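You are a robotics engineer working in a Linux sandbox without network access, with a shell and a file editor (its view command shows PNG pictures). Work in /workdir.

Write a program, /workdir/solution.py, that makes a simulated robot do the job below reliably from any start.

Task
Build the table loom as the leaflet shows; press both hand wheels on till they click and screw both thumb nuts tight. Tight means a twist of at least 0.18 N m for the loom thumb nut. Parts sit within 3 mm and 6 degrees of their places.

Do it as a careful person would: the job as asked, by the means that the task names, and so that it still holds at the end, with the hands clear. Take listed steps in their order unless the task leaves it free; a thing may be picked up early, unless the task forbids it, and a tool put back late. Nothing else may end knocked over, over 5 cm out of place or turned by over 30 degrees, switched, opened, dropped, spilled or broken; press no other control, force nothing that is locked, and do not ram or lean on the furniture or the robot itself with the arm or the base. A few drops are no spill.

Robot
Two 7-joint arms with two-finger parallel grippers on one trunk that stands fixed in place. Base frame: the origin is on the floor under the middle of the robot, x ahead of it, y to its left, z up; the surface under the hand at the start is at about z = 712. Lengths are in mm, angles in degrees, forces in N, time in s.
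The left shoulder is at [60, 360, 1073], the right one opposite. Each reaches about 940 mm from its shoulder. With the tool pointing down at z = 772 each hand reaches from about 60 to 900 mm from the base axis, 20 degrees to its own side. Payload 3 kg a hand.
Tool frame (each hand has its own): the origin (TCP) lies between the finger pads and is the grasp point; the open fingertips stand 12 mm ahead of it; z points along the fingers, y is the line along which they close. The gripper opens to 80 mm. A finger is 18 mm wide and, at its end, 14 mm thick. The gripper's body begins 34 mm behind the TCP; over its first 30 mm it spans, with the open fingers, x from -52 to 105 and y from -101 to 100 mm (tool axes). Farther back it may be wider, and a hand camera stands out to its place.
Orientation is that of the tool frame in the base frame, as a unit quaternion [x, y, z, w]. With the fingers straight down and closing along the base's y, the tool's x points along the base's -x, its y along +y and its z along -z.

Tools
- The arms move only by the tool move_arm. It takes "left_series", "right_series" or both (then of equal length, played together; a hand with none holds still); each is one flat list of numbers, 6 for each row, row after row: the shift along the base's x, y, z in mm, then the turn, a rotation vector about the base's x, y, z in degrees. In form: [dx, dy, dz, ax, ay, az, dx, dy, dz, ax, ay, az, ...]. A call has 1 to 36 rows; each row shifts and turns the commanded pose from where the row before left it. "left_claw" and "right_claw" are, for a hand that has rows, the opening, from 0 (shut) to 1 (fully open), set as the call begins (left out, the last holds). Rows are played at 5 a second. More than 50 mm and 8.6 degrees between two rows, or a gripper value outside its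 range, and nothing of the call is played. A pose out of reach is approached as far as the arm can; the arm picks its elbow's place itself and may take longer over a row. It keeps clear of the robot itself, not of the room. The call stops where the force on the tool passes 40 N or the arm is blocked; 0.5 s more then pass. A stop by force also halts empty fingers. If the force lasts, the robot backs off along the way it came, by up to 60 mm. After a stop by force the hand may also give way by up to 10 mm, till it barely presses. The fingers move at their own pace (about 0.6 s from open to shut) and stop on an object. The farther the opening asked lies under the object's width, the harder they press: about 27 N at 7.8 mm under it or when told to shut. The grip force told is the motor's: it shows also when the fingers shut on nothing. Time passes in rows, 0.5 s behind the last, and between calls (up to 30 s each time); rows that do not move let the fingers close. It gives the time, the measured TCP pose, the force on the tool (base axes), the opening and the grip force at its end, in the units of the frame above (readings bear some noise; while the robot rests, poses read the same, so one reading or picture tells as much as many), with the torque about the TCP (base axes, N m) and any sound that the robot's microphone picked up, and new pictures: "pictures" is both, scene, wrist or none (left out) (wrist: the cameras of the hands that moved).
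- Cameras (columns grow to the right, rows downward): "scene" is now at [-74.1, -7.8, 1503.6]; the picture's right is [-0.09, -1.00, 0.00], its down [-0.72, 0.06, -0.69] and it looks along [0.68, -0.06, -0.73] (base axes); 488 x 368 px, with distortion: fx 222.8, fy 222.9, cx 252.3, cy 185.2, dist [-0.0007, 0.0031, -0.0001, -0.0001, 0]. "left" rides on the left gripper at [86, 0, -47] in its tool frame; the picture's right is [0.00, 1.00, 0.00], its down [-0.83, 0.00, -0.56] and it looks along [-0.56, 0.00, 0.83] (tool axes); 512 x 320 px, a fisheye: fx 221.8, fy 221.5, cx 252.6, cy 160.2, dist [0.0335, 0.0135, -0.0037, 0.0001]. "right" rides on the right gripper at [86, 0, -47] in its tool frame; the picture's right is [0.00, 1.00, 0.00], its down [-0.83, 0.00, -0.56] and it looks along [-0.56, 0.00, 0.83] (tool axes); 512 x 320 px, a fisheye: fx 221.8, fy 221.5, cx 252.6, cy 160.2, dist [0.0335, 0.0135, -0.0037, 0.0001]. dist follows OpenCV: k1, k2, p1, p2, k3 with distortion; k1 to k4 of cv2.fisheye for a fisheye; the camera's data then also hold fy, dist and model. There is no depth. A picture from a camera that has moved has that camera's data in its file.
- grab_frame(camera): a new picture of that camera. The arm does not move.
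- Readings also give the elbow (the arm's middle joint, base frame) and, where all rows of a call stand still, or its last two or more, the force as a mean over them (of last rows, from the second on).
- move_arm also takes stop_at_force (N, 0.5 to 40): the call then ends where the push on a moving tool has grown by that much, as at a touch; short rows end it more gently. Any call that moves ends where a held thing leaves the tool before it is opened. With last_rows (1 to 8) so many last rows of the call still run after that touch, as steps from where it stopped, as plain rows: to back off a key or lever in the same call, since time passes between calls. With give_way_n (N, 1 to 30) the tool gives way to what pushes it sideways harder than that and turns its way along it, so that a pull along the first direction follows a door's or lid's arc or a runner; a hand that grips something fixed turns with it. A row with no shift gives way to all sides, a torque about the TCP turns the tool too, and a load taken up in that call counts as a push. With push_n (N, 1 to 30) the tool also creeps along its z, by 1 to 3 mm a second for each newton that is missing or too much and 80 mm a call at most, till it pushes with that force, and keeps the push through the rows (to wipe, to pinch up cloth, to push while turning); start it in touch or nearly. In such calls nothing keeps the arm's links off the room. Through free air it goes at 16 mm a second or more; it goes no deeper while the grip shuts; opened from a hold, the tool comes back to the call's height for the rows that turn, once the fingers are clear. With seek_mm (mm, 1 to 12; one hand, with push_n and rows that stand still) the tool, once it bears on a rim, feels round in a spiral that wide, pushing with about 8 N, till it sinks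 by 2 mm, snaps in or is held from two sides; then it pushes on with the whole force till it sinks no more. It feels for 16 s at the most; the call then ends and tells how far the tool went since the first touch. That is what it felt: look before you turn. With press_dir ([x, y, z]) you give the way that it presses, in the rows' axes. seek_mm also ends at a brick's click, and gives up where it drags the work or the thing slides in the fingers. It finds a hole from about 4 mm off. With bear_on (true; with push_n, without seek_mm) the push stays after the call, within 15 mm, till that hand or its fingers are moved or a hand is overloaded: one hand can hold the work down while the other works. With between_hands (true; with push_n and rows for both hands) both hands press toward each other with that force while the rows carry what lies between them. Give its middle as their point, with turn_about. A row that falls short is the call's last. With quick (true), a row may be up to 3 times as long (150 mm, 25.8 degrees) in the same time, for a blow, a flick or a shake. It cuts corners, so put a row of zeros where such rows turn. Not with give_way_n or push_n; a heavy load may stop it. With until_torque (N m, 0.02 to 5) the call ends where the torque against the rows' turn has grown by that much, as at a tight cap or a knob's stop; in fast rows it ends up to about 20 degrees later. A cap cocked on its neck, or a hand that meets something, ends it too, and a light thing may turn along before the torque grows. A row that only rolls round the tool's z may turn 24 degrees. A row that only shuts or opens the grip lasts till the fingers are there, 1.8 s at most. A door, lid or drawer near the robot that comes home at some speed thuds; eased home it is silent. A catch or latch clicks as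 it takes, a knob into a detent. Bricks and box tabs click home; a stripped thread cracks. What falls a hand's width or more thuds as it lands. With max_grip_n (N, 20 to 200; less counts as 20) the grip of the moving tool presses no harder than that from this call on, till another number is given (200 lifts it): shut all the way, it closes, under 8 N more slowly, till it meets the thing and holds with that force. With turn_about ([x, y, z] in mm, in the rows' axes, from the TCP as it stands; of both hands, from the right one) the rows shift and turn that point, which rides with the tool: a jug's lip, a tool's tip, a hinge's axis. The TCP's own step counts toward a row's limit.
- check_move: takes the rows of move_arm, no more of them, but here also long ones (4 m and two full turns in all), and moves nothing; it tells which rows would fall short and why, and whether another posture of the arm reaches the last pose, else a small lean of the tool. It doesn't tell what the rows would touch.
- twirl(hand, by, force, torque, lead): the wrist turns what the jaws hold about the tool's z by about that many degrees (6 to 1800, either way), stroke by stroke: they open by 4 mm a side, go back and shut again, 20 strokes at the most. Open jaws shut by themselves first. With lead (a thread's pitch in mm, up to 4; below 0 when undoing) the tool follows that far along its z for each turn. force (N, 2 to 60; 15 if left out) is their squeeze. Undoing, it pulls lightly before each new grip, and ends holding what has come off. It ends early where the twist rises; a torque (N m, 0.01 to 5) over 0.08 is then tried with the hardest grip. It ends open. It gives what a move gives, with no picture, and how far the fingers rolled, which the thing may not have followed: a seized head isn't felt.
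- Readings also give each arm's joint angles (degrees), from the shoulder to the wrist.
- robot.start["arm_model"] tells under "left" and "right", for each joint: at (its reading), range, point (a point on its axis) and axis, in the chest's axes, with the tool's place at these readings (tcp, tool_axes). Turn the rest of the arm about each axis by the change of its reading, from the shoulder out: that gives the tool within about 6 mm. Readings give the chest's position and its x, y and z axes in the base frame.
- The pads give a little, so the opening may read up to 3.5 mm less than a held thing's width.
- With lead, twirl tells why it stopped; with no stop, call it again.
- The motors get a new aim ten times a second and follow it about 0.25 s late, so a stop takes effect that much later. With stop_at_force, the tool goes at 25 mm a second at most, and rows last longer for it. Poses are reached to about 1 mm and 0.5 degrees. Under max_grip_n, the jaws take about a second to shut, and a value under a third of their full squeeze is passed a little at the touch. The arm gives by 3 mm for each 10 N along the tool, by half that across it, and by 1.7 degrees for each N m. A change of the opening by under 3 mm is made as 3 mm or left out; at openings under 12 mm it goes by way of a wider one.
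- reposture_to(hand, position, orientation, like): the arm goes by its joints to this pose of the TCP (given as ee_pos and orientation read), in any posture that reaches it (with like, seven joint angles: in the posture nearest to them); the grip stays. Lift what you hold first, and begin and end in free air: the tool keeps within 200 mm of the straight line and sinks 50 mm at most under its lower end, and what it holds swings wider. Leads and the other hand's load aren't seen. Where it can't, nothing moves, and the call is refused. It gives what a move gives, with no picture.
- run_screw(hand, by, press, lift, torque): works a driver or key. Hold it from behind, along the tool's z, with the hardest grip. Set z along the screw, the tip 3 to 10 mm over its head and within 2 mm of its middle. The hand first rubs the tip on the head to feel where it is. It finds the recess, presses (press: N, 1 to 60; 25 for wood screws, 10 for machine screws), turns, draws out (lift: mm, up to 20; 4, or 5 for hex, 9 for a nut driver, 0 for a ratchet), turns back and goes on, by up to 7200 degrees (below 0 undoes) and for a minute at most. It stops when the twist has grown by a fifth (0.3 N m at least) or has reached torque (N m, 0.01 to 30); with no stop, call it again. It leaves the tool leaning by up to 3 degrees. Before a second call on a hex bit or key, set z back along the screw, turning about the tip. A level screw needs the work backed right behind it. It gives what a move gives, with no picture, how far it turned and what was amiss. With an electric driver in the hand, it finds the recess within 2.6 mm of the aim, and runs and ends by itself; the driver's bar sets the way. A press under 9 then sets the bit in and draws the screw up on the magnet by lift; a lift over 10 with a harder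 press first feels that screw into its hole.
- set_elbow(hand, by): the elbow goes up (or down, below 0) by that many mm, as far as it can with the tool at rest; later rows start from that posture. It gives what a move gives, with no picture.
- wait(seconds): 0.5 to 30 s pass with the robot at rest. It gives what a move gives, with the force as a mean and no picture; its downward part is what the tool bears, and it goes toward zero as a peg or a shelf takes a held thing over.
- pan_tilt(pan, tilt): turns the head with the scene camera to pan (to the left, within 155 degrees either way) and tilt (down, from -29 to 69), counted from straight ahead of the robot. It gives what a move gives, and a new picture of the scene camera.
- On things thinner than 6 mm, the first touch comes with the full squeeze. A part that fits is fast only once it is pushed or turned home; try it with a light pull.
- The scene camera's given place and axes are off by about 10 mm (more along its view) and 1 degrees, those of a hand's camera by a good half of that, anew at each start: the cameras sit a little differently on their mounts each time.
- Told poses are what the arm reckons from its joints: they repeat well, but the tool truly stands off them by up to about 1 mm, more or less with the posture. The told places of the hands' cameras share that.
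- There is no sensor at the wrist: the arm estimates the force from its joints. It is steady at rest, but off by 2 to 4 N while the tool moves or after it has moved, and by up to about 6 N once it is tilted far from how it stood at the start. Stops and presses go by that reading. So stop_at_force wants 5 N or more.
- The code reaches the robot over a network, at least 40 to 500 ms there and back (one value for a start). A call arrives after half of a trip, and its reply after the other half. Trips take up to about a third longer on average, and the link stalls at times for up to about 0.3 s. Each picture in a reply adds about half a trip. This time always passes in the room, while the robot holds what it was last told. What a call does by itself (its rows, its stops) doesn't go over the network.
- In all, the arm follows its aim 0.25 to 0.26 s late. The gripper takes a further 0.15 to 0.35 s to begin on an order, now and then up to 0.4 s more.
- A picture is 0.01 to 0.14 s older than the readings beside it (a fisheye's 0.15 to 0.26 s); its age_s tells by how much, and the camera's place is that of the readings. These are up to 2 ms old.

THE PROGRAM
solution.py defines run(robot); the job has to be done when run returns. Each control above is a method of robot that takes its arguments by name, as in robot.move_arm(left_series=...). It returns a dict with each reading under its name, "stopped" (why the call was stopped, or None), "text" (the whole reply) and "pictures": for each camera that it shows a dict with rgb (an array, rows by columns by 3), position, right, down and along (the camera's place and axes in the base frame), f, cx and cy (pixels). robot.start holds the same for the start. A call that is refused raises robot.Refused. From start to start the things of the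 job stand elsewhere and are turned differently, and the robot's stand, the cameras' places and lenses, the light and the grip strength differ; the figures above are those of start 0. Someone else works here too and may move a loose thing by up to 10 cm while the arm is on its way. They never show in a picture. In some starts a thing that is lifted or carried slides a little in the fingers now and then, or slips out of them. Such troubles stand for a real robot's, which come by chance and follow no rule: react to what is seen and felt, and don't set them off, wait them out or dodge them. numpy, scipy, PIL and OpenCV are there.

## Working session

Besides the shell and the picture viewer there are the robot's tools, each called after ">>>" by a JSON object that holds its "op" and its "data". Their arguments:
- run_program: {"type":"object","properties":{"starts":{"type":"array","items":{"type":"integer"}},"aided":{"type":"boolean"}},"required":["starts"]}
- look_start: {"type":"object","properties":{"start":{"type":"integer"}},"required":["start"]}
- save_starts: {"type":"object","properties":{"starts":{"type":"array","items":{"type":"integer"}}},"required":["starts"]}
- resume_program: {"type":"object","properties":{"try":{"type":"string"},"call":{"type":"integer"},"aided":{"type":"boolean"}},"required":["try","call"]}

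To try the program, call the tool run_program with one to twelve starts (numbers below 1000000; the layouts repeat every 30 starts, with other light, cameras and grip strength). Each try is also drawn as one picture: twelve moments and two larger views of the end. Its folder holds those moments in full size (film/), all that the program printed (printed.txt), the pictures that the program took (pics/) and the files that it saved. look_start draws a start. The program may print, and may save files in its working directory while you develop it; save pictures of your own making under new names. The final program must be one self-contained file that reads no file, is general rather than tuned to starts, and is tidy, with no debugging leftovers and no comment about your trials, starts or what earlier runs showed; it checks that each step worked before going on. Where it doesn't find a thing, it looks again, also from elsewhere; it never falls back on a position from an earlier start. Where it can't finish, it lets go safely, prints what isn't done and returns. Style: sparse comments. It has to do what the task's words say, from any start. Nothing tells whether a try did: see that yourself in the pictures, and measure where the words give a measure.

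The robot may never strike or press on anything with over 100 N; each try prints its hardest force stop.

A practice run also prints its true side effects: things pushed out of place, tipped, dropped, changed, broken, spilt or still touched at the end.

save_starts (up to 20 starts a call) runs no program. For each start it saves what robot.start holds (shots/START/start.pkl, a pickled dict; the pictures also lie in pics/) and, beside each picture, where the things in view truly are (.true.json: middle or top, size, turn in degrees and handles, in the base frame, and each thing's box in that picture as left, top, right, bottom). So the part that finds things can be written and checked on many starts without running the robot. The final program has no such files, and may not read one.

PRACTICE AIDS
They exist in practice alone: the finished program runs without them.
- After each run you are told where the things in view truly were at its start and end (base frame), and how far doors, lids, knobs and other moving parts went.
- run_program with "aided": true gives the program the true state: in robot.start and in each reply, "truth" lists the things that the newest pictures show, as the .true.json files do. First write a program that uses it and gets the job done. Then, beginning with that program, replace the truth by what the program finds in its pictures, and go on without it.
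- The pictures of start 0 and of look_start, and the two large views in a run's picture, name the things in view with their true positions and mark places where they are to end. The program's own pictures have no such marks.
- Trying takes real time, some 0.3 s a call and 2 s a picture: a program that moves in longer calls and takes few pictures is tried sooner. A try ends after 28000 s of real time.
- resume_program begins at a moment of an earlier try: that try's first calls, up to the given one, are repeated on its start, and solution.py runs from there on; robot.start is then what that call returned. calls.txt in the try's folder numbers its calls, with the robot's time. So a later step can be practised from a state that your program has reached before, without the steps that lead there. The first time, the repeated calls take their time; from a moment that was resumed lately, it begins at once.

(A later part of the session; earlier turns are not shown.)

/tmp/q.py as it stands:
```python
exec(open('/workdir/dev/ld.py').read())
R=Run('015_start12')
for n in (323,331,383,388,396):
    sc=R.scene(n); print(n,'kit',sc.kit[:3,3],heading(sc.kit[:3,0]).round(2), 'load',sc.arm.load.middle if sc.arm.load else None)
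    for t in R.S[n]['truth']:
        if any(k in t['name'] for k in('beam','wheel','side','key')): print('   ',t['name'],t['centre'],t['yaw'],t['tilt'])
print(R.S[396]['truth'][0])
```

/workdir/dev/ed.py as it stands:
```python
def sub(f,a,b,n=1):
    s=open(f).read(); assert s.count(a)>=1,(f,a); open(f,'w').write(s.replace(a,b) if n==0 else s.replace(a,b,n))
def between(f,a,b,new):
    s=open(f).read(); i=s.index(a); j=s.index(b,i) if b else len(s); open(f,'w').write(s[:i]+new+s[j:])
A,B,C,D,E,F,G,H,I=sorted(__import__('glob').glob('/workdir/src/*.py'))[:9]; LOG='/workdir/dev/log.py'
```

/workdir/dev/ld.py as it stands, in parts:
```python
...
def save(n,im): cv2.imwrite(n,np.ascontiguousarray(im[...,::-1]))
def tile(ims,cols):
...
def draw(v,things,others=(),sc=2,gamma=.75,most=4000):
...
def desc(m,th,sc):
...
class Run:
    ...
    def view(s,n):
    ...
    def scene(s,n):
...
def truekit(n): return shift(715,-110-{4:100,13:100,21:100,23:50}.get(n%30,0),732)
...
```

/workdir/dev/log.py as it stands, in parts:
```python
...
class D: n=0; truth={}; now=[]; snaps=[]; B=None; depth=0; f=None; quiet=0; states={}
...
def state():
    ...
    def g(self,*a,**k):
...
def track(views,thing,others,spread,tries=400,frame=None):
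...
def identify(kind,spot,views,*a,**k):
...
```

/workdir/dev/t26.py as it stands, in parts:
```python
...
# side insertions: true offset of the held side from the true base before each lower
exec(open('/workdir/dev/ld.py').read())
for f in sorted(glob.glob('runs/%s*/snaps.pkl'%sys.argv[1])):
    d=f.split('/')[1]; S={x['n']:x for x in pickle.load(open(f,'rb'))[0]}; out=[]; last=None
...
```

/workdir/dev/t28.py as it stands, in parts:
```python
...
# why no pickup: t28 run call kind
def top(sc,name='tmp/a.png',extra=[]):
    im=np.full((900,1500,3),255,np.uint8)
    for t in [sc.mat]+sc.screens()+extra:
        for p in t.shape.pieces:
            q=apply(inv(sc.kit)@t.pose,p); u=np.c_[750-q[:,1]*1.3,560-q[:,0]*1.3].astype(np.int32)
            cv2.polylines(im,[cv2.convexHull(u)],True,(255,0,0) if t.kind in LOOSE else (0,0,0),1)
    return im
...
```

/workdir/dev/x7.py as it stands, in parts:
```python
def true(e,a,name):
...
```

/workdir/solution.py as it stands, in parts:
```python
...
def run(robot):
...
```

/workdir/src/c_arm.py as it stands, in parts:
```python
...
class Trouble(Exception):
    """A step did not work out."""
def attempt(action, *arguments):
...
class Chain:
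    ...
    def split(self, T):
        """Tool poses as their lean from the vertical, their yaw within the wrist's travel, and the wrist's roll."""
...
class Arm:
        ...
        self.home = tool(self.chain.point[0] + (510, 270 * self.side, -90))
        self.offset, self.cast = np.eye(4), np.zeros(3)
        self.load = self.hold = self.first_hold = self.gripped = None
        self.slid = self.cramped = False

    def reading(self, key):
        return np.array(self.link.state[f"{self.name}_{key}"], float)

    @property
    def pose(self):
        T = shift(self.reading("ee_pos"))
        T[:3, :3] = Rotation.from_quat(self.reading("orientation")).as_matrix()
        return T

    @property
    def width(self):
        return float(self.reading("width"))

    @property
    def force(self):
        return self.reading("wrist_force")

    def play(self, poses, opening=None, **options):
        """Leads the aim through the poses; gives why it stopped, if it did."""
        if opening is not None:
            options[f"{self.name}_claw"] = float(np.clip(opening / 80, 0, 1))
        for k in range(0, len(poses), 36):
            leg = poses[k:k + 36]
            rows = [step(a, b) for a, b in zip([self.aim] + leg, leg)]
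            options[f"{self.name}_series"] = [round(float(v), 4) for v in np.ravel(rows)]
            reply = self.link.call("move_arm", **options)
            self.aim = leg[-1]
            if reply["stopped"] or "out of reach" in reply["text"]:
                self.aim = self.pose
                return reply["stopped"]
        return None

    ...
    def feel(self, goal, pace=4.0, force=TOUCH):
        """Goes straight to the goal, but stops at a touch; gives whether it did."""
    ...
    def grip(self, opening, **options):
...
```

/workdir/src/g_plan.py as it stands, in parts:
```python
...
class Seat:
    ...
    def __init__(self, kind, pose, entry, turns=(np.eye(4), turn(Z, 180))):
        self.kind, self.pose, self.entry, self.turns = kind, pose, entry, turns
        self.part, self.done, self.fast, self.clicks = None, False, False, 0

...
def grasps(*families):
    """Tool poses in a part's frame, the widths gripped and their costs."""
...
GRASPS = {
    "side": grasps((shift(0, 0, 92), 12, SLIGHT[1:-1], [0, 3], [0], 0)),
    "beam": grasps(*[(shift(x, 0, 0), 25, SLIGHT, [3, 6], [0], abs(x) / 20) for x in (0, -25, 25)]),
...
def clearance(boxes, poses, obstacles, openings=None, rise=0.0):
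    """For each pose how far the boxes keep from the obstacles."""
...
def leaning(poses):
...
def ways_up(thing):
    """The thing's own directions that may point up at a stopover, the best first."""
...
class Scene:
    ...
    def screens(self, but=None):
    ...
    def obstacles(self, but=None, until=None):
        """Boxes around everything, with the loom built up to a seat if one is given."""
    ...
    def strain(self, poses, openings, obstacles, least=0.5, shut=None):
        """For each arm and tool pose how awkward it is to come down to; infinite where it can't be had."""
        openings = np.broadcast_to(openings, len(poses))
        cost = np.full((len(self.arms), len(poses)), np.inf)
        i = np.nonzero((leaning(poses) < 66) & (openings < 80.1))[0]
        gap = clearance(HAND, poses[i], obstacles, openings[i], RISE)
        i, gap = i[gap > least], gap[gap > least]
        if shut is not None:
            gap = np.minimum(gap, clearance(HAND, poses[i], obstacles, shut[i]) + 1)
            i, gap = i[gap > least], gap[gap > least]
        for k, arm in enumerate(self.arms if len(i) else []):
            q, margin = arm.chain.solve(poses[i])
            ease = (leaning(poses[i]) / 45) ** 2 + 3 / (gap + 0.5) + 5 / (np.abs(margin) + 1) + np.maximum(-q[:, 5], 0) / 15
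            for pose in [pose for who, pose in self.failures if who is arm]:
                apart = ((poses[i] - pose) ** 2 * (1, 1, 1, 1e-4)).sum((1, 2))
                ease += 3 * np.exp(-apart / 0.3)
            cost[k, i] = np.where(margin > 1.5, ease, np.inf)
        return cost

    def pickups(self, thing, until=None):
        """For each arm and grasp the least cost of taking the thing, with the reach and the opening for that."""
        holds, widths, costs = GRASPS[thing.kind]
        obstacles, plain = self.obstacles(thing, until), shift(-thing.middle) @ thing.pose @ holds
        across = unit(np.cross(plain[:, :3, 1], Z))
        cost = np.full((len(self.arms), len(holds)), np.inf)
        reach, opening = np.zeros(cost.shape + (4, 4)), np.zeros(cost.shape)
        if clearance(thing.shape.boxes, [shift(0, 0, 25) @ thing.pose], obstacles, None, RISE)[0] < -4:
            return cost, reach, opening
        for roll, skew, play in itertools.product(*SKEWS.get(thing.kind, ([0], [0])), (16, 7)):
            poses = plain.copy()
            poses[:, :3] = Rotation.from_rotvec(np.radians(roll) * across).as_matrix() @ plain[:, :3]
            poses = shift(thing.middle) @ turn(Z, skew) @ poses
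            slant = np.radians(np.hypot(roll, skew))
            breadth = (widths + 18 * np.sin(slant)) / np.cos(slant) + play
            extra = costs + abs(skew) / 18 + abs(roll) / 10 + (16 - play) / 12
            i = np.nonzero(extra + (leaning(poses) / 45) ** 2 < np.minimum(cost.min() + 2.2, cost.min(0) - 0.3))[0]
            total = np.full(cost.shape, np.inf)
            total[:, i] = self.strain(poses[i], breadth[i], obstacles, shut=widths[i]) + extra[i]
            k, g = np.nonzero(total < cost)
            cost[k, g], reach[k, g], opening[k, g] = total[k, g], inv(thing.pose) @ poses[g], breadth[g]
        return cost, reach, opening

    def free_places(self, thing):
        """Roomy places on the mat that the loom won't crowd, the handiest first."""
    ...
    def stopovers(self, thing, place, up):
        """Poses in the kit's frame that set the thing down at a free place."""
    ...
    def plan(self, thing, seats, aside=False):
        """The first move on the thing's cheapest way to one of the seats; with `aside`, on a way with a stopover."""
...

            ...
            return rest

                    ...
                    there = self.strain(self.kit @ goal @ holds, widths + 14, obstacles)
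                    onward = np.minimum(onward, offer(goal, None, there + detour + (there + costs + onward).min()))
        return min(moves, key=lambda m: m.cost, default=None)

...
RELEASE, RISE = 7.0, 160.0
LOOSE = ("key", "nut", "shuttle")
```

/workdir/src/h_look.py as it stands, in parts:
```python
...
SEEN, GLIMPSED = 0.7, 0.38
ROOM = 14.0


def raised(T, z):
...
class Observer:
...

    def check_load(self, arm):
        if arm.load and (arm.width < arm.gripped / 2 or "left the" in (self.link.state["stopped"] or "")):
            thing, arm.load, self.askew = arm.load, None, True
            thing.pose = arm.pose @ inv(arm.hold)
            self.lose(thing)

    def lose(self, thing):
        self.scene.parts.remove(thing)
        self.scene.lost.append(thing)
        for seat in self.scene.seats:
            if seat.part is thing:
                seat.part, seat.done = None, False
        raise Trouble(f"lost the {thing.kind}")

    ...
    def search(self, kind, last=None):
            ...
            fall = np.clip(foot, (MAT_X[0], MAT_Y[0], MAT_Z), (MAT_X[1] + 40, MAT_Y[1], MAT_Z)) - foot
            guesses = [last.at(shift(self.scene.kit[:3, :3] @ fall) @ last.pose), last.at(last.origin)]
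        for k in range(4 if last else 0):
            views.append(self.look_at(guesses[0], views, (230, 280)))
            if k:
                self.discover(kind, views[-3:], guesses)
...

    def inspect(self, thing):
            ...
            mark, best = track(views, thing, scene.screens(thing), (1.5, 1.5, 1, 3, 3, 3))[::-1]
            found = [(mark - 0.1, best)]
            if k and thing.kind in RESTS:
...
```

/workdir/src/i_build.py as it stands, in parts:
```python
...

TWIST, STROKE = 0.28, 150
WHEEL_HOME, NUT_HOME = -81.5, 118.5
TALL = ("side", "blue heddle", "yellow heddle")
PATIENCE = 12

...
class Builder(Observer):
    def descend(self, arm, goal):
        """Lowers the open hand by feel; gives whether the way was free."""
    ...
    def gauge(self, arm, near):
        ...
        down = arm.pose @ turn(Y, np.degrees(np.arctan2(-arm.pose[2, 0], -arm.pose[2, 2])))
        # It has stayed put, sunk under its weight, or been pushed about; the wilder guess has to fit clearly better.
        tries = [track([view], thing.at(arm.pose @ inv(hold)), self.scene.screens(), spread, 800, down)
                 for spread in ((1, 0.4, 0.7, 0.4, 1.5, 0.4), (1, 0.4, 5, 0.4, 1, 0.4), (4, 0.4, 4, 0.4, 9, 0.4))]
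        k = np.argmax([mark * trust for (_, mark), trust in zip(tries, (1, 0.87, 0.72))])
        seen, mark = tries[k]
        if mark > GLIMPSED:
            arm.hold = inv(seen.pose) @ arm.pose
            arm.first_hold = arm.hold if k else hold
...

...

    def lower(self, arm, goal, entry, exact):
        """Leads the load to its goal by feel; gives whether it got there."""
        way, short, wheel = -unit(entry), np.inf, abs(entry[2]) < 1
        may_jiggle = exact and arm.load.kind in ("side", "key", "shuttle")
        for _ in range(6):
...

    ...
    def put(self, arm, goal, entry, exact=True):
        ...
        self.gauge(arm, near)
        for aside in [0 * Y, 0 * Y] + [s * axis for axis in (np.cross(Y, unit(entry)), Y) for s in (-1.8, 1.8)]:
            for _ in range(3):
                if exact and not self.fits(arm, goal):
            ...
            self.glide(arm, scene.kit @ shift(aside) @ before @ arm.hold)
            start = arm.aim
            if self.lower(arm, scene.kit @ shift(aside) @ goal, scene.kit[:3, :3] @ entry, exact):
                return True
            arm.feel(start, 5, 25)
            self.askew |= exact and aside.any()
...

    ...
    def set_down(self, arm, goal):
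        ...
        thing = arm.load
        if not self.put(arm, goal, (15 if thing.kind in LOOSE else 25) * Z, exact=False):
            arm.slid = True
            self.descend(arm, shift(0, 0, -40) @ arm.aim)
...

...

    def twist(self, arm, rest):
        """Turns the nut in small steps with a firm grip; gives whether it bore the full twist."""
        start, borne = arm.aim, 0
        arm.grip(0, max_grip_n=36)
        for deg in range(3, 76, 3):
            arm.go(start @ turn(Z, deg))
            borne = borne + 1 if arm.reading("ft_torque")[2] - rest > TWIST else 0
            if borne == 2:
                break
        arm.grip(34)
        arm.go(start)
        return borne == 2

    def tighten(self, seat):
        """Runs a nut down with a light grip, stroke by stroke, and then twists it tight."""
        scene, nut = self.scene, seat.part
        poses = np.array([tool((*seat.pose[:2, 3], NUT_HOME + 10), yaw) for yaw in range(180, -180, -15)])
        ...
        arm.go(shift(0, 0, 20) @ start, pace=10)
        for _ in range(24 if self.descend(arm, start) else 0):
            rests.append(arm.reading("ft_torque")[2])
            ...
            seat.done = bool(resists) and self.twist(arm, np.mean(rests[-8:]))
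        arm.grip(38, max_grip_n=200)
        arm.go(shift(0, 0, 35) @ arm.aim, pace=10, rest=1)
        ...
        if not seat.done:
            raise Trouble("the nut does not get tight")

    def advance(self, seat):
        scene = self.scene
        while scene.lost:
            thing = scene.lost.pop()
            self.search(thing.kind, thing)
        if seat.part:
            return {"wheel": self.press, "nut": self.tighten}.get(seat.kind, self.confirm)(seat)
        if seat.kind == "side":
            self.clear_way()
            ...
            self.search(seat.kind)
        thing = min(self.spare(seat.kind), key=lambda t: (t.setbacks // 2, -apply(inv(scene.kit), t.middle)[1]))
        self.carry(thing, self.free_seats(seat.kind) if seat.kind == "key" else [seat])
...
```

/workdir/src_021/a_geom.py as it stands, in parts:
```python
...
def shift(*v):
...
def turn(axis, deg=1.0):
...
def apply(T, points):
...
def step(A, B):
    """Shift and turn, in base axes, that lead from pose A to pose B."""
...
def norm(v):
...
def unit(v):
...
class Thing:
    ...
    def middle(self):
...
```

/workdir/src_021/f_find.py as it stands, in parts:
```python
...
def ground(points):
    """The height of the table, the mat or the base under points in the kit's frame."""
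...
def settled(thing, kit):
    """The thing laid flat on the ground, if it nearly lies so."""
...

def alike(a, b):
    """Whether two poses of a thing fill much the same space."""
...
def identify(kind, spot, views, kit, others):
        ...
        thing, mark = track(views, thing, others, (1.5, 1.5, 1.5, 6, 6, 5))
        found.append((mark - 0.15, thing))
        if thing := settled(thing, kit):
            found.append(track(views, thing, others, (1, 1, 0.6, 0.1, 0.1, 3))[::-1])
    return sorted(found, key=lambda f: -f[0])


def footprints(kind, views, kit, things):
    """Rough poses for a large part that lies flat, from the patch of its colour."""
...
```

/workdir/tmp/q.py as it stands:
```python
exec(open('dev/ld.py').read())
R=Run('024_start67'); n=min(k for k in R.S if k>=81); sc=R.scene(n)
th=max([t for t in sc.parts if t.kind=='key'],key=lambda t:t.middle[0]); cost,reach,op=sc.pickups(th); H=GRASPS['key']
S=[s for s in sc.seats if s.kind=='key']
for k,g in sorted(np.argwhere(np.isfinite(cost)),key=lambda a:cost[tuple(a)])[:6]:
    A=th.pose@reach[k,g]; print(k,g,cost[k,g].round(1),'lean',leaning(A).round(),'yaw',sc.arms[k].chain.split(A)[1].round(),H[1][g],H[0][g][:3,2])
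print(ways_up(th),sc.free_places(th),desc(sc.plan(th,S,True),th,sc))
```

```bash
cd /workdir && export OMP_NUM_THREADS=1 OPENBLAS_NUM_THREADS=1; cat >> tmp/q.py <<'E'
holds,widths,costs=H; u=costs<SELDOM; ob=sc.obstacles(th,S[0])
on=np.min([sc.strain(sc.kit@s.pose@T@holds[u],widths[u]+7,ob) for s in S for T in s.turns],0); print('seat',np.isfinite(on).sum(1))
pl=sc.free_places(th)[0]
for up in ways_up(th):
    G=sc.stopovers(th,pl,up); T=np.min([sc.strain(sc.kit@g@holds[u],widths[u]+14,ob) for g in G],0); print(up,len(G),np.isfinite(T).sum(1),T[1,318])
    print(sorted({(widths[u][g],)+tuple(holds[u][g][:3,2].round(1).tolist()) for g in np.nonzero(np.isfinite(T).any(0))[0]}))
E
python3 tmp/q.py | tail -5 | sed 's/np.float64//g'
```

```text
seat [34 40]
[0. 0. 1.] 12 [62 64] inf
[((18.4), -0.7, 0.0, -0.7), ((18.4), -0.5, 0.0, -0.9), ((18.4), -0.3, 0.0, -1.0), ((18.4), 0.0, 0.0, -1.0), ((18.4), 0.3, 0.0, -1.0), ((18.4), 0.5, -0.0, -0.9), ((18.4), 0.7, -0.0, -0.7), ((26.0), -0.0, -0.7, -0.7), ((26.0), -0.0, -0.5, -0.9), ((26.0), -0.0, -0.3, -1.0), ((26.0), 0.0, 0.0, -1.0), ((26.0), 0.0, 0.3, -1.0), ((26.0), 0.0, 0.5, -0.9), ((26.0), 0.0, 0.7, -0.7)]
[0. 1. 0.] 8 [18 22] 1.185252816547762
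[((26.0), -0.5, -0.9, 0.0), ((26.0), -0.3, -1.0, 0.0), ((26.0), -0.0, -1.0, -0.3), ((26.0), -0.0, -1.0, -0.0), ((26.0), -0.0, -1.0, 0.3), ((26.0), -0.0, -0.9, -0.5), ((26.0), 0.5, -0.9, 0.0)]
```

```bash
cd /workdir && export OMP_NUM_THREADS=1 OPENBLAS_NUM_THREADS=1; W=165 ./L 024_start75 1119 1160 'wound\|identify\|inspect s\|carry' | head -36; python3 dev/ev.py 024_start75 1119 1300; echo; W=165 ./L 024_start74 338 372 'wound\|identify\|carry'| head -30; python3 dev/ev.py 024_start74 200 480
```

```text
1119 track nut (v1119) mark 1.11 [0.2 0 -0.1 -0.2 -0.8 0] TRUE err[0.5 -0.2 2.3] yaw 0.4/67 tilt 0.9/0
1119 track nut (v1119) mark 1.17 [0.5 -0.1 0.2 -0.4 -2.0 -0.2] TRUE err[0.9 -0.4 2.5] yaw 0.2/67 tilt 2.1/0
1119 shows_seated -> True
1119 ===== shuttle
1122 track shuttle (v1122) mark 1.56 [0 0 0.2 0.1 -0.6 0.5] TRUE err[1.0 -0.2 2.7] yaw 157.8/68 tilt 0.6/0
1124 track shuttle (v1122,v1124) mark 1.41 [0 -0.4 0.5 0.6 -0.5 0.3] TRUE err[1.1 -0.2 2.8] yaw 157.8/68 tilt 0.8/0
1124 inspect -> shuttle[-204.3 -118.1 -5.4] up[0 0 1.0]TRUE err[1.1 -0.3 2.8] yaw 157.9/68 tilt 0/0
1124 plan -> r c2.4 w22 o38 pick(l0 y157 m34) put(l0 y0 m31) hold[0 0 12.0] shuttle
1124 grasp shuttle[-204.3 -118.1 -5.4] move
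1126 track shuttle (v1126) mark 1.35 [0.2 0.3 0.1 -0.2 0 0] TRUE err[0.5 -0.3 2.3] yaw 157.5/68 tilt 0.2/0
1128 . r [511.3 -227.9 739.5] F [0.4 -0.8 0.8] w 38.3 
1130 . r [511.6 -227.9 764.5] F [-0.2 -0.1 -0.5] w 20.9 
1130 put right [0 0 115.0] [0 0 12.0]
1134 gauge shuttle v1134 marks 0.99 1.05 1.04 [1.5 0.3 1.4 0 1.7 0]   TRUE err[-1.7 0.6 4.4] yaw 179.5/90 tilt 1.8/0
1136 gauge shuttle v1136 marks 1.00 1.03 1.03 [0.2 -0.1 -0.3 0 0.1 -0.1]   TRUE err[-2.0 -0.2 5.0] yaw 179.9/90 tilt 0.1/2
1137 . r [719.5 -109.9 867.2] F [0.2 -0.6 -1.2] w 20.6 touch
1138 . r [719.5 -109.8 867.2] F [-0.1 -0.1 -1.1] w 20.6 touch
1138 jiggle right
1140 . r [719.3 -109.5 866.9] F [-1.2 -1.2 -0.4] w 20.6 touch
1140 lower -> False miss[0.3 0.8 5.4 -0.1 -0.3 -0.2] !!
1141 . r [719.6 -109.4 873.3] F [-0.9 0 -1.0] w 20.6 
1142 gauge shuttle v1142 marks 0.93 0.96 0.97 [0 0 -0.1 0 -0.9 0.1]   TRUE err[-2.0 0.7 4.8] yaw 179.8/90 tilt 1.3/4
1144 . r [719.8 -109.1 867.1] F [0 0.1 0.6] w 20.6 touch
1145 . r [720.0 -109.3 867.1] F [-0.4 -0.5 0.8] w 20.6 touch
1145 jiggle right
1147 . r [719.9 -110.0 866.7] F [-0.2 -0.7 -0.5] w 20.6 touch
1147 lower -> False miss[0.6 0 5.3 0.4 -0.3 -0.2] !!
1148 . r [719.7 -109.9 873.2] F [0.6 -0.3 -1.9] w 20.6 
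1149 gauge shuttle v1149 marks 1.00 1.01 1.01 [-0.4 -0.1 -0.3 0 -0.8 0]   TRUE err[-1.6 0.2 5.1] yaw 0/90 tilt 1.3/4
1151 . r [718.3 -109.4 867.0] F [0.8 1.0 -0.5] w 20.6 touch
1152 . r [718.3 -109.4 867.0] F [0.3 0.9 -0.1] w 20.6 touch
1152 jiggle right
1154 . r [717.6 -110.1 865.3] F [1.5 -0.8 -0.6] w 20.6 touch
1155 . r [717.8 -109.6 864.2] F [1.2 -0.2 -0.8] w 20.6 touch
1156 . r [718.1 -109.4 863.7] F [0.6 -0.4 -0.6] w 20.6 touch
1156 lower -> False miss[0.5 0.6 2.5 0 0.2 0.3] !!
1119 key[-58,103,56] t22; nut[-58,0,118] t0 | 1159 wheel[-78,100,30] t90 | 1246 shuttle[-167,7,-1] t14 | 1272 shuttle[3,0,115] t0 | 

340 track rod (v340) mark 1.78 [0.3 0.7 0 0 0.1 -0.1] TRUE err[0.5 0.6 2.6] yaw 179.9/90 tilt 0.4/90
342 . r [736.1 -451.5 736.9] F [0.3 -0.1 1.7] w 31.6 
344 . r [736.0 -451.6 761.9] F [1.2 2.5 2.7] w 14.6 
344 put right [0 -62.0 42.0] [0 0 22.0]
348 gauge rod v348 marks 0.68 0.67 0.73 [-0.1 0.2 0.1 0 -0.1 0]   TRUE err[0.8 0.5 3.0] yaw 179.8/90 tilt 0.2/90
350 gauge rod v350 marks 0.51 0.64 0.63 [0.9 -0.1 -3.4 0 0.5 0.1]   TRUE err[-0.5 0.5 5.7] yaw 179.7/90 tilt 0.5/90
352 gauge rod v352 marks 0.50 0.51 0.58 [0.5 -0.2 -0.7 0 1.8 -0.1]   TRUE err[-1.1 0.7 6.4] yaw 179.6/90 tilt 1.8/91
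354 . r [719.7 -169.3 790.3] F [0.2 0.5 4.0] w 14.6 touch
355 gauge rod v355 marks 0.46 0.58 0.57 [0.1 0.7 6.4 -0.1 -2.1 0.4] MOVED  TRUE err[-0.8 0.4 0.2] yaw 179.6/89 tilt 2.4/95
355 lower -> False miss[0.7 -0.3 3.2 0.2 -2.4 -0.3] !!
356 . r [718.9 -168.7 802.8] F [1.8 2.3 2.3] w 14.6 
358 gauge rod v358 marks 0.51 0.61 0.62 [1.8 -0.7 -4.9 0.1 0.6 -0.3] MOVED  TRUE err[-3.2 1.1 4.4] yaw 0.3/90 tilt 0.5/92
360 gauge rod v360 marks 0.54 0.58 0.62 [0.5 -0.2 -0.5 0 2.2 -0.3]   TRUE err[-3.3 0.5 5.0] yaw 180.0/89 tilt 2.3/93
362 gauge rod v362 marks 0.48 0.49 0.56 [0.6 0.1 -0.2 0 0.4 0]   TRUE err[-3.9 0.5 5.1] yaw 179.9/89 tilt 0.7/95
364 . r [722.0 -169.0 790.5] F [0.5 2.2 2.4] w 14.6 touch
365 gauge rod v365 marks 0.40 0.56 0.46 [1.3 0.7 5.9 0 -2.7 0.5] MOVED  TRUE err[-5.6 0.5 -1.1] yaw 179.7/89 tilt 2.5/95
365 lower -> False miss[-0.7 -0.4 2.6 0 -2.6 -0.2] !!
366 . r [722.2 -168.3 804.3] F [0 1.0 2.8] w 14.6 
368 gauge rod v368 marks 0.55 0.65 0.61 [2.0 -0.5 -5.4 0.1 0.5 -0.4] MOVED  TRUE err[-7.0 0.9 5.4] yaw 0.3/90 tilt 0.6/92
370 gauge rod v370 marks 0.54 0.57 0.58 [-1.5 -0.1 -0.9 0 2.0 -0.1]   TRUE err[-5.3 0.9 5.3] yaw 180.0/89 tilt 1.8/93
372 gauge rod v372 marks 0.54 0.52 0.55 [0.4 0 0.4 0 -0.6 -0.1]   TRUE err[-6.6 1.0 5.1] yaw 0.1/89 tilt 0.5/95
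202 key[60,-100,51] t0 | 219 key[60,102,51] t0 | 237 wheel[-82,100,30] t91 | 265 wheel[-79,101,30] t90 | 308 beam[-5,102,30] t90; beam[-5,-98,30] t90 | 336 rod[1,64,42] t90 | 471 rod[2,-61,42] t90 | 
```

```bash
cd /workdir && export OMP_NUM_THREADS=1 OPENBLAS_NUM_THREADS=1; cat > dev/t29.py <<'E'
exec(open('/workdir/dev/ld.py').read())
# error of held thing against the loom, in tool axes: with the grasp's hold and with the gauged one
from collections import defaultdict
E=defaultdict(list)
for f in sorted(glob.glob('runs/%s*/snaps.pkl'%sys.argv[1])):
    d=f.split('/')[1]; S=pickle.load(open(f,'rb'))[0]; run=[]; K0=truekit(int(d.split('start')[1]))[:3,3]; sides={}
    for x in S:
        st=x['state']; o,c,l,h,P,w=st['arms'][x['arm']=='right']
        for t in x['truth']:
            e=np.array(t['centre'])-K0
            if 'side' in t['name'] and abs(e[1])<15 and abs(e[2]-56)<1.5: sides[e[0]>0]=np.array(t['centre'])-(60*np.sign(e[0]),0,56)
        if l is None: run=[]; continue
        run.append((x,h,P,st['kit']))
        if len(run)==3 or len(run)==2 and S[min(S.index(x)+1,len(S)-1)]['state']['arms'][x['arm']=='right'][2] is None:
            if len(run)==3 and run[1][0].get('used'): continue
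            x1,_,P1,_=run[1]; x1['used']=1; nx=S[[y['n'] for y in S].index(x1['n'])+1]['state']; h2=nx['arms'][x['arm']=='right'][3]; kit=nx['kit']
            kind=st['parts'][l][0]; m=SHAPES[kind].middle; T=[t for t in x1['truth'] if kind in t['name']]
            p=apply(P1@inv(h2),m); q=apply(inv(kit),p)
            if not T or abs(q[0])>105 or abs(q[1])>110: continue
            t=min(T,key=lambda t:norm(t['centre']-p)); Kt=np.mean(list(sides.values()),0) if sides else K0
            if norm(t['centre']-p)>20 or norm(Kt-K0)>5: continue
            E[kind.split()[-1]].append([(apply(inv(kit),apply(P1@inv(hh),m))-(t['centre']-Kt))@P1[:3,:3] for hh in (run[0][1],h2)])
for k,e in E.items():
    e=np.array(e); print('%-8s %3d'%(k,len(e)),'prior mean',e[:,0].mean(0).round(1),'sd',e[:,0].std(0).round(1),'| gauged mean',e[:,1].mean(0).round(1),'sd',e[:,1].std(0).round(1),'prior z<-2.5:',np.sort(e[e[:,0,2]<-2.5,0,2]).round().tolist())
E
sed -i 's/S\[min(S.index(x)+1,len(S)-1)\]/S[min([y["n"] for y in S].index(x["n"])+1,len(S)-1)]/' dev/t29.py; python3 dev/t29.py '02[134]'
```

```text
side      46 prior mean [-0.5  0.   0.2] sd [1.7 0.6 1.6] | gauged mean [ 0.2  0.  -0.1] sd [0.8 0.4 1.4] prior z<-2.5: [-8.0]
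beam      38 prior mean [ 0.4 -0.1  0.4] sd [0.7 0.5 0.4] | gauged mean [0.1 0.  0.3] sd [0.7 0.4 0.4] prior z<-2.5: []
key       75 prior mean [-0.3  0.1  0.3] sd [1.2 0.7 1. ] | gauged mean [-0.4  0.2  0.3] sd [1.2 0.6 0.8] prior z<-2.5: [-3.0]
wheel     23 prior mean [-1.5  0.1  0.4] sd [0.8 0.7 0.7] | gauged mean [-1.8  0.   0.3] sd [0.9 0.5 0.7] prior z<-2.5: []
rod       26 prior mean [ 0.1 -0.2 -0.4] sd [0.7 0.7 0.6] | gauged mean [ 0.2 -0.1 -0.3] sd [0.6 0.5 2.5] prior z<-2.5: []
heddle    24 prior mean [-0.2 -0.1 -0.1] sd [0.7 0.5 1.1] | gauged mean [ 0.1  0.1 -0.2] sd [0.6 0.4 0.7] prior z<-2.5: [-3.0, -3.0]
bar       12 prior mean [ 0.1 -0.2 -0. ] sd [0.7 0.5 0.8] | gauged mean [-0.  -0.1  0. ] sd [0.7 0.5 0.7] prior z<-2.5: []
nut       13 prior mean [ 0.2 -0.2  0.6] sd [1.6 0.6 1.6] | gauged mean [-0.3 -0.1  0. ] sd [1.  0.5 1.5] prior z<-2.5: []
shuttle   13 prior mean [ 0.2 -0.1 -0.7] sd [0.8 0.7 1.4] | gauged mean [ 0.5  0.  -0.8] sd [0.9 0.4 0.9] prior z<-2.5: [-4.0, -3.0]
```

```bash
cd /workdir && cp -r src src_024 && export OMP_NUM_THREADS=1 OPENBLAS_NUM_THREADS=1; cat > tmp/q.py <<'E'
exec(open('dev/ld.py').read())
R=Run('024_start73'); ims=[]
for n in sorted(R.S):
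    st=R.S[n]['state']; l=st['arms'][R.S[n]['arm']=='right'][2]
    if l is not None and 'heddle' in st['parts'][l][0]: last=n
N=sorted(R.S); i=N.index(last)
for n in (N[1],N[2],N[i-2],last):
    ims.append(draw(R.view(n),[],sc=2)[::-1,::-1][:,112:912])
save('tmp/a.png',tile(ims,2))
E
python3 tmp/q.py
```

```text
(no output)
```

View /workdir/tmp/a.png

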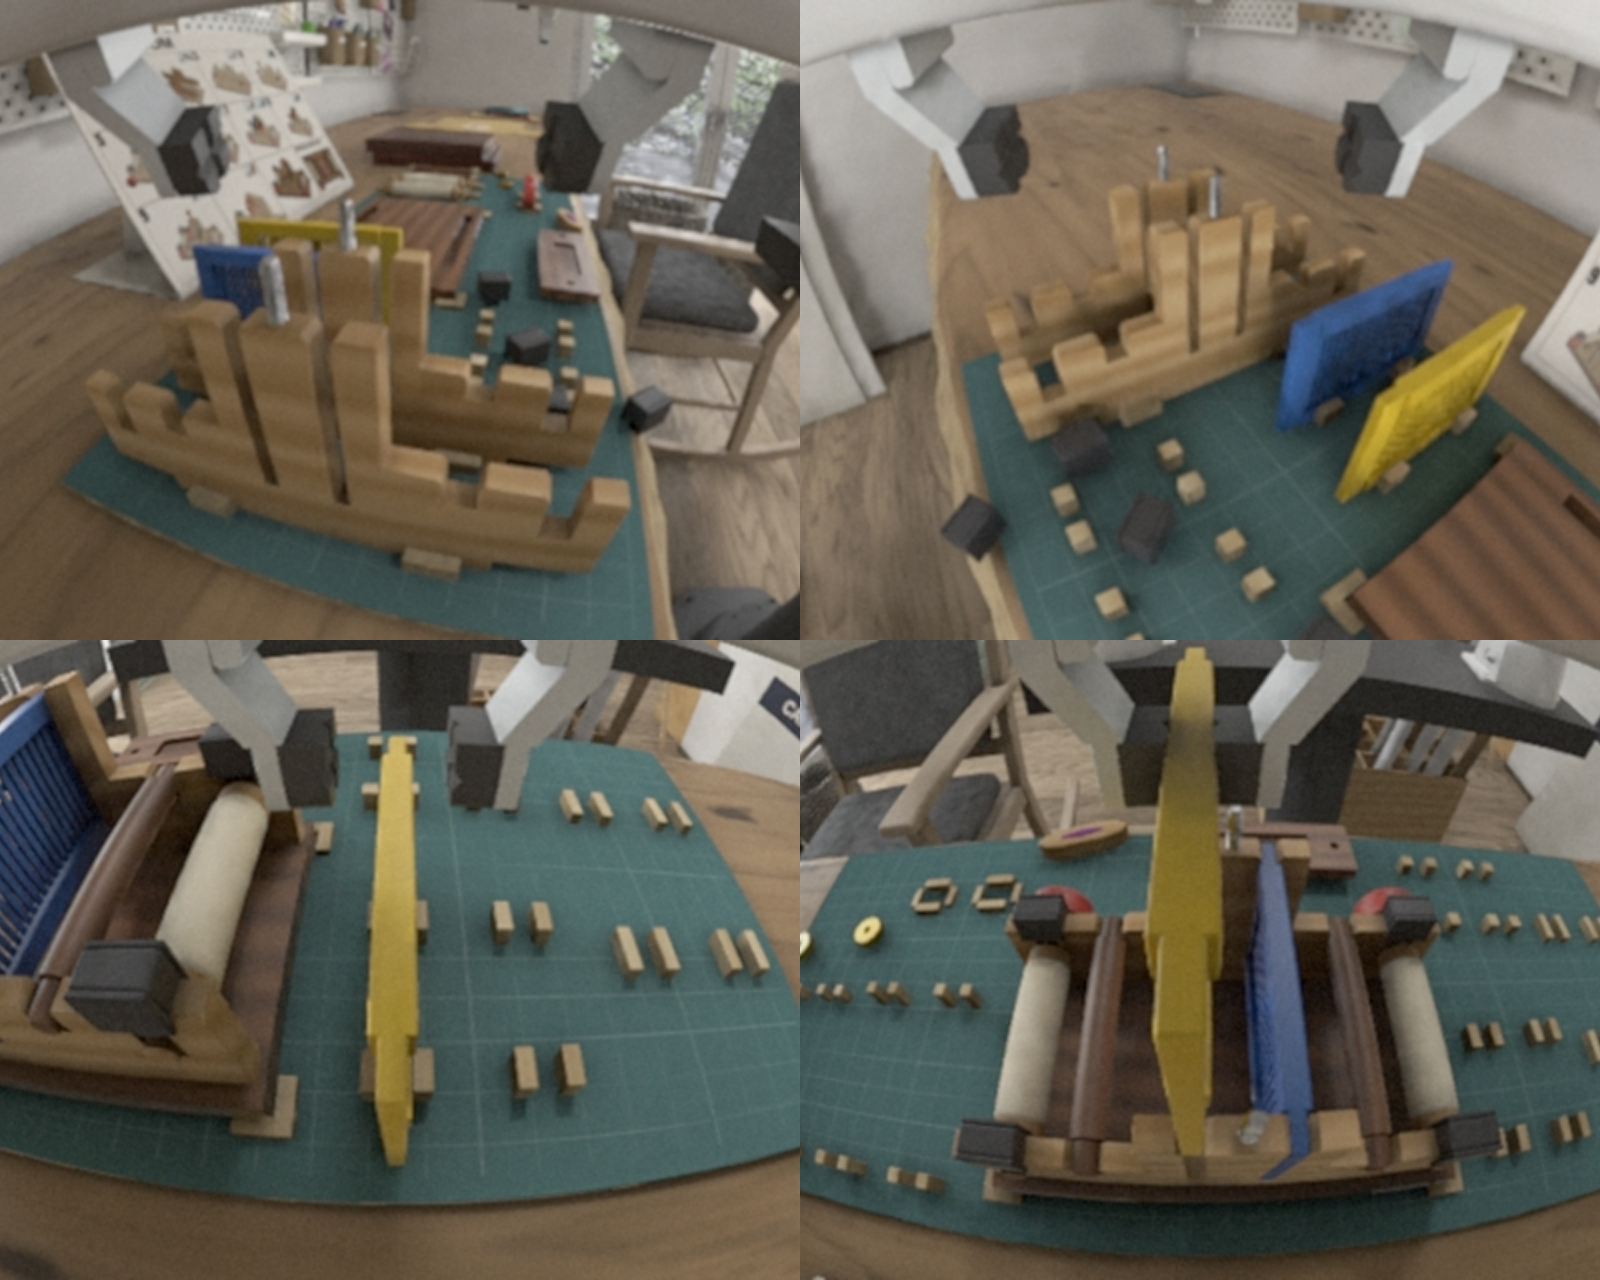

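```bash
cd /workdir && cat > tmp/e.py <<'E'
exec(open('dev/ed.py').read())
# ---- load checks
between(H,'    def check_load(','    def lose(','''    def check_load(self, arm):
        thing = arm.load
        if thing and (arm.width < 2.5 or "left the" in (self.link.state["stopped"] or "")):
            thing.pose, arm.load, self.askew = arm.pose @ inv(arm.hold), None, True
            self.lose(thing)
        if thing and arm.width < 0.6 * arm.gripped:
            if thing.kind == "side" and arm.width < 8:
                arm.hold = arm.first_hold = shift(0, 0, STUD_HOLD - arm.hold[2, 3]) @ arm.hold
            arm.gripped, arm.slid = arm.width, True
            raise Trouble(f"the {thing.kind} has nearly slipped out")

''')
sub(H,'ROOM = 14.0\n','ROOM = 14.0\nSTUD_HOLD = 120.0\n')
sub(H,'''            guesses = [last.at(shift(self.scene.kit[:3, :3] @ fall) @ last.pose), last.at(last.origin)]
''','''            guesses = [last.at(shift(self.scene.kit[:3, :3] @ fall) @ last.pose), last.at(last.origin)]
            changes = [shift(x, 0, 0) for x in (-15, 15)] + [turn(X, a) for a in (-50, -25, 25, 50) if kind in TALL]
            guesses += [t.at(t.pose @ T) for t in guesses for T in changes]
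''')
sub(I,'TALL = ("side", "blue heddle", "yellow heddle")\n','''# For long parts that go into a closed slot: their lower corner, the slot's depth and the tilt to enter it with.
HOOKS = {"side": ((80, 0, -10), 10, 3.5), "shuttle": ((37, 0, -8), 5, 5.0)}
''')
sub(G,'LOOSE = ("key", "nut", "shuttle")','LOOSE = ("key", "nut", "shuttle")\nTALL = ("side", "blue heddle", "yellow heddle")')
# ---- gauge
between(I,'        # It has stayed put','        seen, mark = tries[k]','''        # It has stayed put, sunk under its weight, or been pushed about; the wilder guess has to fit clearly better.
        held = thing.at(arm.pose @ inv(hold))
        tries = [track([view], thing.at(shift(0, 0, -sunk) @ held.pose), self.scene.screens(), spread, 800, down)
                 for sunk, spread in ((0, (1, .4, .7, .4, 1.5, .4)), (4, (1, .4, 4, .4, 1, .4)), (0, (4, .4, 4, .4, 9, .4)))]
        trusts = 1, 0.94 * (tries[1][0].middle[2] < held.middle[2]), 0.72
        k = np.argmax([mark * trust for (_, mark), trust in zip(tries, trusts)])
''')
# ---- hook
sub(I,'''    def lower(self''','''    def hook(self, arm, goal, end):
        """Dips one end of the load into its slot, draws it up to the slot's end and levels it."""
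        corner, depth, tilt = HOOKS[arm.load.kind]
        corner = shift(np.multiply(corner, (end, 1, 1)))
        over, dipped, drawn, level = (
            goal @ shift(end * along, 0, height) @ corner @ turn(Y, end * deg) @ inv(corner) @ arm.hold
            for along, height, deg in ((-3, depth + 4, tilt), (-3, 0.45 * depth, tilt), (1.1, 0.45 * depth, tilt),
                                       (1.1, 0.45 * depth, 0)))
        return arm.feel(over) or arm.feel(dipped, 2) or arm.feel(drawn, 1) or arm.feel(level, 1.5)

    def lower(self''')
sub(I,'may_jiggle = exact and arm.load.kind in ("side", "key", "shuttle")','may_jiggle = exact and arm.load.kind == "key"')
sub(I,'''        for aside in [0 * Y, 0 * Y] + [s * axis for axis in (np.cross(Y, unit(entry)), Y) for s in (-1.8, 1.8)]:
''','''        asides = [0 * Y, 0 * Y] + [s * axis for axis in (np.cross(Y, unit(entry)), Y) for s in (-1.8, 1.8)]
        for aside, end in zip(asides, itertools.cycle((1, -1))):
''')
sub(I,'''            start = arm.aim
            if self.lower(''','''            start = arm.aim
            if exact and arm.load.kind in HOOKS:
                self.hook(arm, scene.kit @ shift(aside) @ goal, end)
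            if self.lower(''')
sub(I,'''        if not self.put(arm, goal, (15 if thing.kind in LOOSE else 25) * Z, exact=False):
''','''        barely_lifted = norm(step(arm.pose, self.scene.kit @ goal @ arm.hold)) < 10
        if barely_lifted or not self.put(arm, goal, (15 if thing.kind in LOOSE else 25) * Z, exact=False):
''')
# ---- nuts
between(I,'    def twist(','    def tighten(','''    def twist(self, arm, rest):
        """Turns the nut in small steps with a firm grip; gives whether it bore the full twist."""
        start, torques = arm.aim, [0, 0]
        arm.grip(0, max_grip_n=36)
        for deg in range(3, 91, 3):
            arm.go(start @ turn(Z, deg))
            torques.append(arm.torque - rest)
            if min(torques[-3:-1]) > TWIST or deg > 40 and np.mean(torques[-4:]) < TWIST / 3:
                break
        # The reading wanders while the arm moves, but its fall at letting go is true.
        arm.grip(34)
        fall = torques[-1] - (arm.torque - rest)
        arm.go(start)
        return min(np.mean(torques[-3:]), fall + 0.04) > TWIST

''')
between(I,'        for _ in range(24 if self.descend','        arm.grip(38, max','''        for _ in range(20 if self.descend(arm, start) else 0):
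            rests.append(arm.torque)
            if seat.done or arm.grip(0, max_grip_n=20) < 20:
                break
            seat.fast, seat.turned = True, seat.turned + STROKE
            limit = 0.2 if seat.turned > FREE_TURNING else 0.45
            resists = arm.go(start @ shift(0, 0, PITCH * STROKE / 360) @ turn(Z, STROKE), until_torque=limit)
            arm.grip(34)
            arm.go(start)
            seat.done = bool(resists) and self.twist(arm, np.mean(rests[-8:]))
''')
sub(I,'''            raise Trouble("the nut does not get tight")
''','''            raise Trouble("the nut does not get tight")
        if all(s.done for s in scene.seats if s.kind == "nut"):
            self.review()

    def review(self):
        """Makes sure that no key has been shaken out."""
        for seat in self.scene.seats:
            if seat.kind == "key":
                attempt(self.confirm, seat)
''')
sub(I,'TWIST, STROKE = 0.28, 150','TWIST, PITCH, STROKE, FREE_TURNING = 0.28, 1.0, 165, 2000')
sub(G,'self.part, self.done, self.fast, self.clicks = None, False, False, 0','self.part, self.done, self.fast, self.clicks, self.turned = None, False, False, 0, 0')
sub(C,'''    def play(self''','''    @property
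    def torque(self):
        return self.reading("ft_torque")[2]

    def play(self''')
sub(I,'''        if seat.part:
''','''        if seat.turned > 4 * FREE_TURNING:
            raise Trouble("the nut spins freely")
        if seat.part:
''')
# ---- planner
sub(G,'there + detour + (there + costs + onward).min()','there + detour + min((there + costs + onward).min(), 20)')
sub(G,'3 / (gap + 0.5) +','3 / (gap + 1 - min(least, 0.5)) +')
sub(G,'''        for roll, skew, play in itertools.product(*SKEWS.get(thing.kind, ([0], [0])), (16, 7)):
''','''        rolls, skews = SKEWS.get(thing.kind, ([0], [0]))
        turned = [shift(thing.middle + Z) @ turn(Z, skew / 2) @ shift(-thing.middle) @ thing.pose for skew in skews]
        room = clearance(thing.shape.boxes, turned, obstacles)
        least = 0.5 - 0.7 * min(thing.setbacks, 3)
        for roll, skew, play in itertools.product(rolls, np.compress(room > min(room[0], 0) - 3.5, skews), (16, 7)):
''')
sub(G,'obstacles, shut=widths[i])','obstacles, least, widths[i])')
sub(G,'''    "side": grasps((shift(0, 0, 92), 12, SLIGHT[1:-1], [0, 3], [0], 0)),''','''    "side": grasps((shift(0, 0, 92), 12, SLIGHT[1:-1], [0, 3], [0], 0),
                   (shift(0, 0, 78) @ turn(Z, 90), 68, range(-65, 66, 5), [8, 12, 16], [0], SELDOM)),''')
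sub(I,'''key=lambda t: (t.setbacks // 2, -apply(inv(scene.kit), t.middle)[1]))''','''key=lambda t: (t.setbacks // 2, abs(apply(inv(scene.kit), t.middle)[1] - 290)))''')
# ---- things can't lie in the ground
sub(F,'''def alike(a, b):''','''def sunk(thing, kit):
    """What a pose loses of its mark for reaching into the ground."""
    corners = apply(inv(kit) @ thing.pose, thing.shape.corners)
    floor = np.min([ground(corners + 3 * way) for way in (X, -X, Y, -Y)], 0)
    return 0.15 * np.clip((floor - corners[:, 2]).max() - 1.5, 0, 3)


def alike(a, b):''')
sub(F,'''(1, 1, 0.6, 0.1, 0.1, 3))[::-1])
    return sorted(found, key=lambda f: -f[0])''','''(1, 1, 0.6, 0.1, 0.1, 3))[::-1])
    return sorted(((mark - sunk(thing, kit), thing) for mark, thing in found), key=lambda f: -f[0])''')
sub(H,'found = [(mark - 0.1, best)]','found = [(mark - 0.1 - sunk(best, scene.kit), best)]')
E
python3 tmp/e.py; export OMP_NUM_THREADS=1 OPENBLAS_NUM_THREADS=1; W=150 ./L 024_start74 538 556 'track\|wound' | head; cat > tmp/q.py <<'E'
exec(open('dev/ld.py').read())
R=Run('024_start74'); N=[n for n in sorted(R.S) if 538<n<556]; print(N)
sc=R.scene(N[-1]); th=min([t for t in sc.parts if t.kind=='nut'],key=lambda t:norm(apply(inv(sc.kit),t.middle)-(-167,-218,-8)))
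for ns in (N[:2],N[2:4],N[2:5]):
    V=[R.view(n) for n in ns]; f=identify('nut',th.middle,V,sc.kit,sc.screens(th))
    print(ns,[(round(m,2),round(t.pose[2,2],1),round(apply(inv(sc.kit),t.middle)[2],1)) for m,t in f[:8]])
th.pose=sc.kit@shift(-167,-218,-7.5)@turn(X,180); S=[s for s in sc.seats if s.kind=='nut'][:1]
for k in range(4):
    t0=time.time(); m=sc.plan(th,S); print(desc(m,th,sc),time.time()-t0)
    if not m or m.seat: break
    th.pose=sc.kit@m.goal; th.handled+=1
E
python3 tmp/q.py | sed 's/np.float64//g'
```

```text
538 . r [514.9 -319.1 821.5] F [-0.8 2.8 2.0] w 0 the held thing left the tool
538 !! TROUBLE lost the nut
538 ===== far nut
538 search nut nut[-200.6 -211.2 78.1]
542 identify (v542,v540) nut[-166.3 -218.7 -11.4] mark 1.48 rival 1.44 up [0 0 1.0]
542 discover -> nut[-104.4 -347.7 -7.1] nut[-166.3 -218.7 -11.4]
542 straighten
542 carry nut[-166.3 -218.7 -11.4] (far nut)
542 inspect nut[-166.3 -218.7 -11.4]
546 identify (v544,v546) nut[-166.6 -218.8 -11.4] mark 1.30 rival 1.26 up [0 0 1.0]
[540, 542, 544, 546, 548, 550, 552]
[540, 542] [((1.42), (-1.0), (-7.3)), ((1.39), (1.0), (-9.0)), ((1.32), (-1.0), (-7.3)), ((1.13), (1.0), (-11.2)), ((1.06), (0.9), (-9.7)), ((0.98), (0.9), (-10.4)), ((0.94), (0.9), (-10.4)), ((0.63), (0.0), (-5.8))]
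[544, 546] [((1.26), (-1.0), (-7.3)), ((1.13), (-1.0), (-7.2)), ((1.05), (1.0), (-9.7)), ((0.87), (1.0), (-11.3)), ((0.79), (1.0), (-10.9)), ((0.72), (0.9), (-9.9)), ((0.54), (0.9), (-10.8)), ((0.39), (-0.2), (-6.3))]
[544, 546, 548] [((1.26), (-1.0), (-6.8)), ((1.14), (-1.0), (-6.8)), ((1.04), (1.0), (-10.2)), ((1.04), (1.0), (-10.3)), ((0.92), (1.0), (-10.9)), ((0.74), (1.0), (-10.8)), ((0.64), (0.9), (-9.7)), ((0.51), (0.9), (-9.6))]
NONE 19.41360640525818
```

```bash
cd /workdir && cat > tmp/e.py <<'E'
exec(open('dev/ed.py').read())
between(F,'def sunk(','def alike(','''def misfit(thing, kit, resting=False):
    """What a pose loses of its mark for reaching into the ground, or for hovering when it should rest there."""
    corners = apply(inv(kit) @ thing.pose, thing.shape.corners)
    depth = (np.min([ground(corners + 3 * way) for way in (X, -X, Y, -Y)], 0) - corners[:, 2]).max()
    return 0.15 * np.clip((abs(depth) if resting else depth) - 1.2, 0, 3)


''')
between(F,'        found.append((mark - 0.15, thing))','def footprints','''        found.append((mark - 0.15 - misfit(thing, kit), thing))
        if thing := settled(thing, kit):
            thing, mark = track(views, thing, others, (1, 1, 0.6, 0.1, 0.1, 3))
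            found.append((mark - misfit(thing, kit, True), thing))
    return sorted(found, key=lambda f: -f[0])


''')
sub(H,'sunk(best','misfit(best')
E
python3 tmp/e.py; export OMP_NUM_THREADS=1 OPENBLAS_NUM_THREADS=1; cat > tmp/q.py <<'E'
exec(open('dev/ld.py').read())
R=Run('024_start74'); sc=R.scene(552); th=min([t for t in sc.parts if t.kind=='nut'],key=lambda t:norm(apply(inv(sc.kit),t.middle)-(-167,-218,-8)))
th.pose=sc.kit@shift(-167,-218,-7.5)@turn(X,180); S=[s for s in sc.seats if s.kind=='nut'][:1]
holds,widths,costs=GRASPS['nut']; L=leaning(holds).round(); ob=sc.obstacles(th,S[0])
f=lambda c: sorted(set(L[np.isfinite(c).any(0)].tolist()))
print('pick',f(sc.pickups(th)[0])); print('seat',f(sc.strain(sc.kit@S[0].pose@holds,widths+7,ob)))
for pl in sc.free_places(th)+[np.array([-185,-100,-14.])]:
  for up in (Z,X):
    G=sc.stopovers(th,pl,up); T=np.min([sc.strain(sc.kit@g@holds,widths+14,ob) for g in G],0); print(pl,up,len(G),f(T))
E
python3 tmp/q.py | sed 's/np.float64//g'
```

```text
pick [165.0, 180.0]
seat [0.0, 15.0, 30.0, 45.0, 60.0]
[-170.    5.  -14.] [0. 0. 1.] 12 [0.0, 15.0, 30.0, 45.0]
[-170.    5.  -14.] [1. 0. 0.] 12 [30.0, 45.0, 60.0, 75.0, 90.0, 105.0, 120.0, 135.0, 150.0]
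[-170.  290.  -14.] [0. 0. 1.] 12 [0.0, 15.0, 30.0, 45.0]
[-170.  290.  -14.] [1. 0. 0.] 12 [30.0, 45.0, 60.0, 75.0, 90.0, 105.0, 120.0, 135.0, 150.0]
[-170. -310.  -14.] [0. 0. 1.] 12 [0.0, 15.0, 30.0, 45.0]
[-170. -310.  -14.] [1. 0. 0.] 12 [30.0, 45.0, 60.0, 75.0, 90.0, 105.0, 120.0, 135.0, 150.0]
[-50. 305. -14.] [0. 0. 1.] 12 [0.0, 15.0, 30.0, 45.0]
[-50. 305. -14.] [1. 0. 0.] 12 [45.0, 60.0, 75.0, 90.0, 105.0, 120.0, 135.0]Traceback (most recent call last):
  File "/workdir/tmp/q.py", line 9, in <module>
    G=sc.stopovers(th,pl,up); T=np.min([sc.strain(sc.kit@g@holds,widths+14,ob) for g in G],0); print(pl,up,len(G),f(T))
                                ~~~~~~^^^^^^^^^^^^^^^^^^^^^^^^^^^^^^^^^^^^^^^^^^^^^^^^^^^^^^^
    return _wrapreduction(a, np.minimum, 'min', axis, None, out,
                          keepdims=keepdims, initial=initial, where=where)
    return ufunc.reduce(obj, axis, dtype, out, **passkwargs)
           ~~~~~~~~~~~~^^^^^^^^^^^^^^^^^^^^^^^^^^^^^^^^^^^^^
ValueError: zero-size array to reduction operation minimum which has no identity
```

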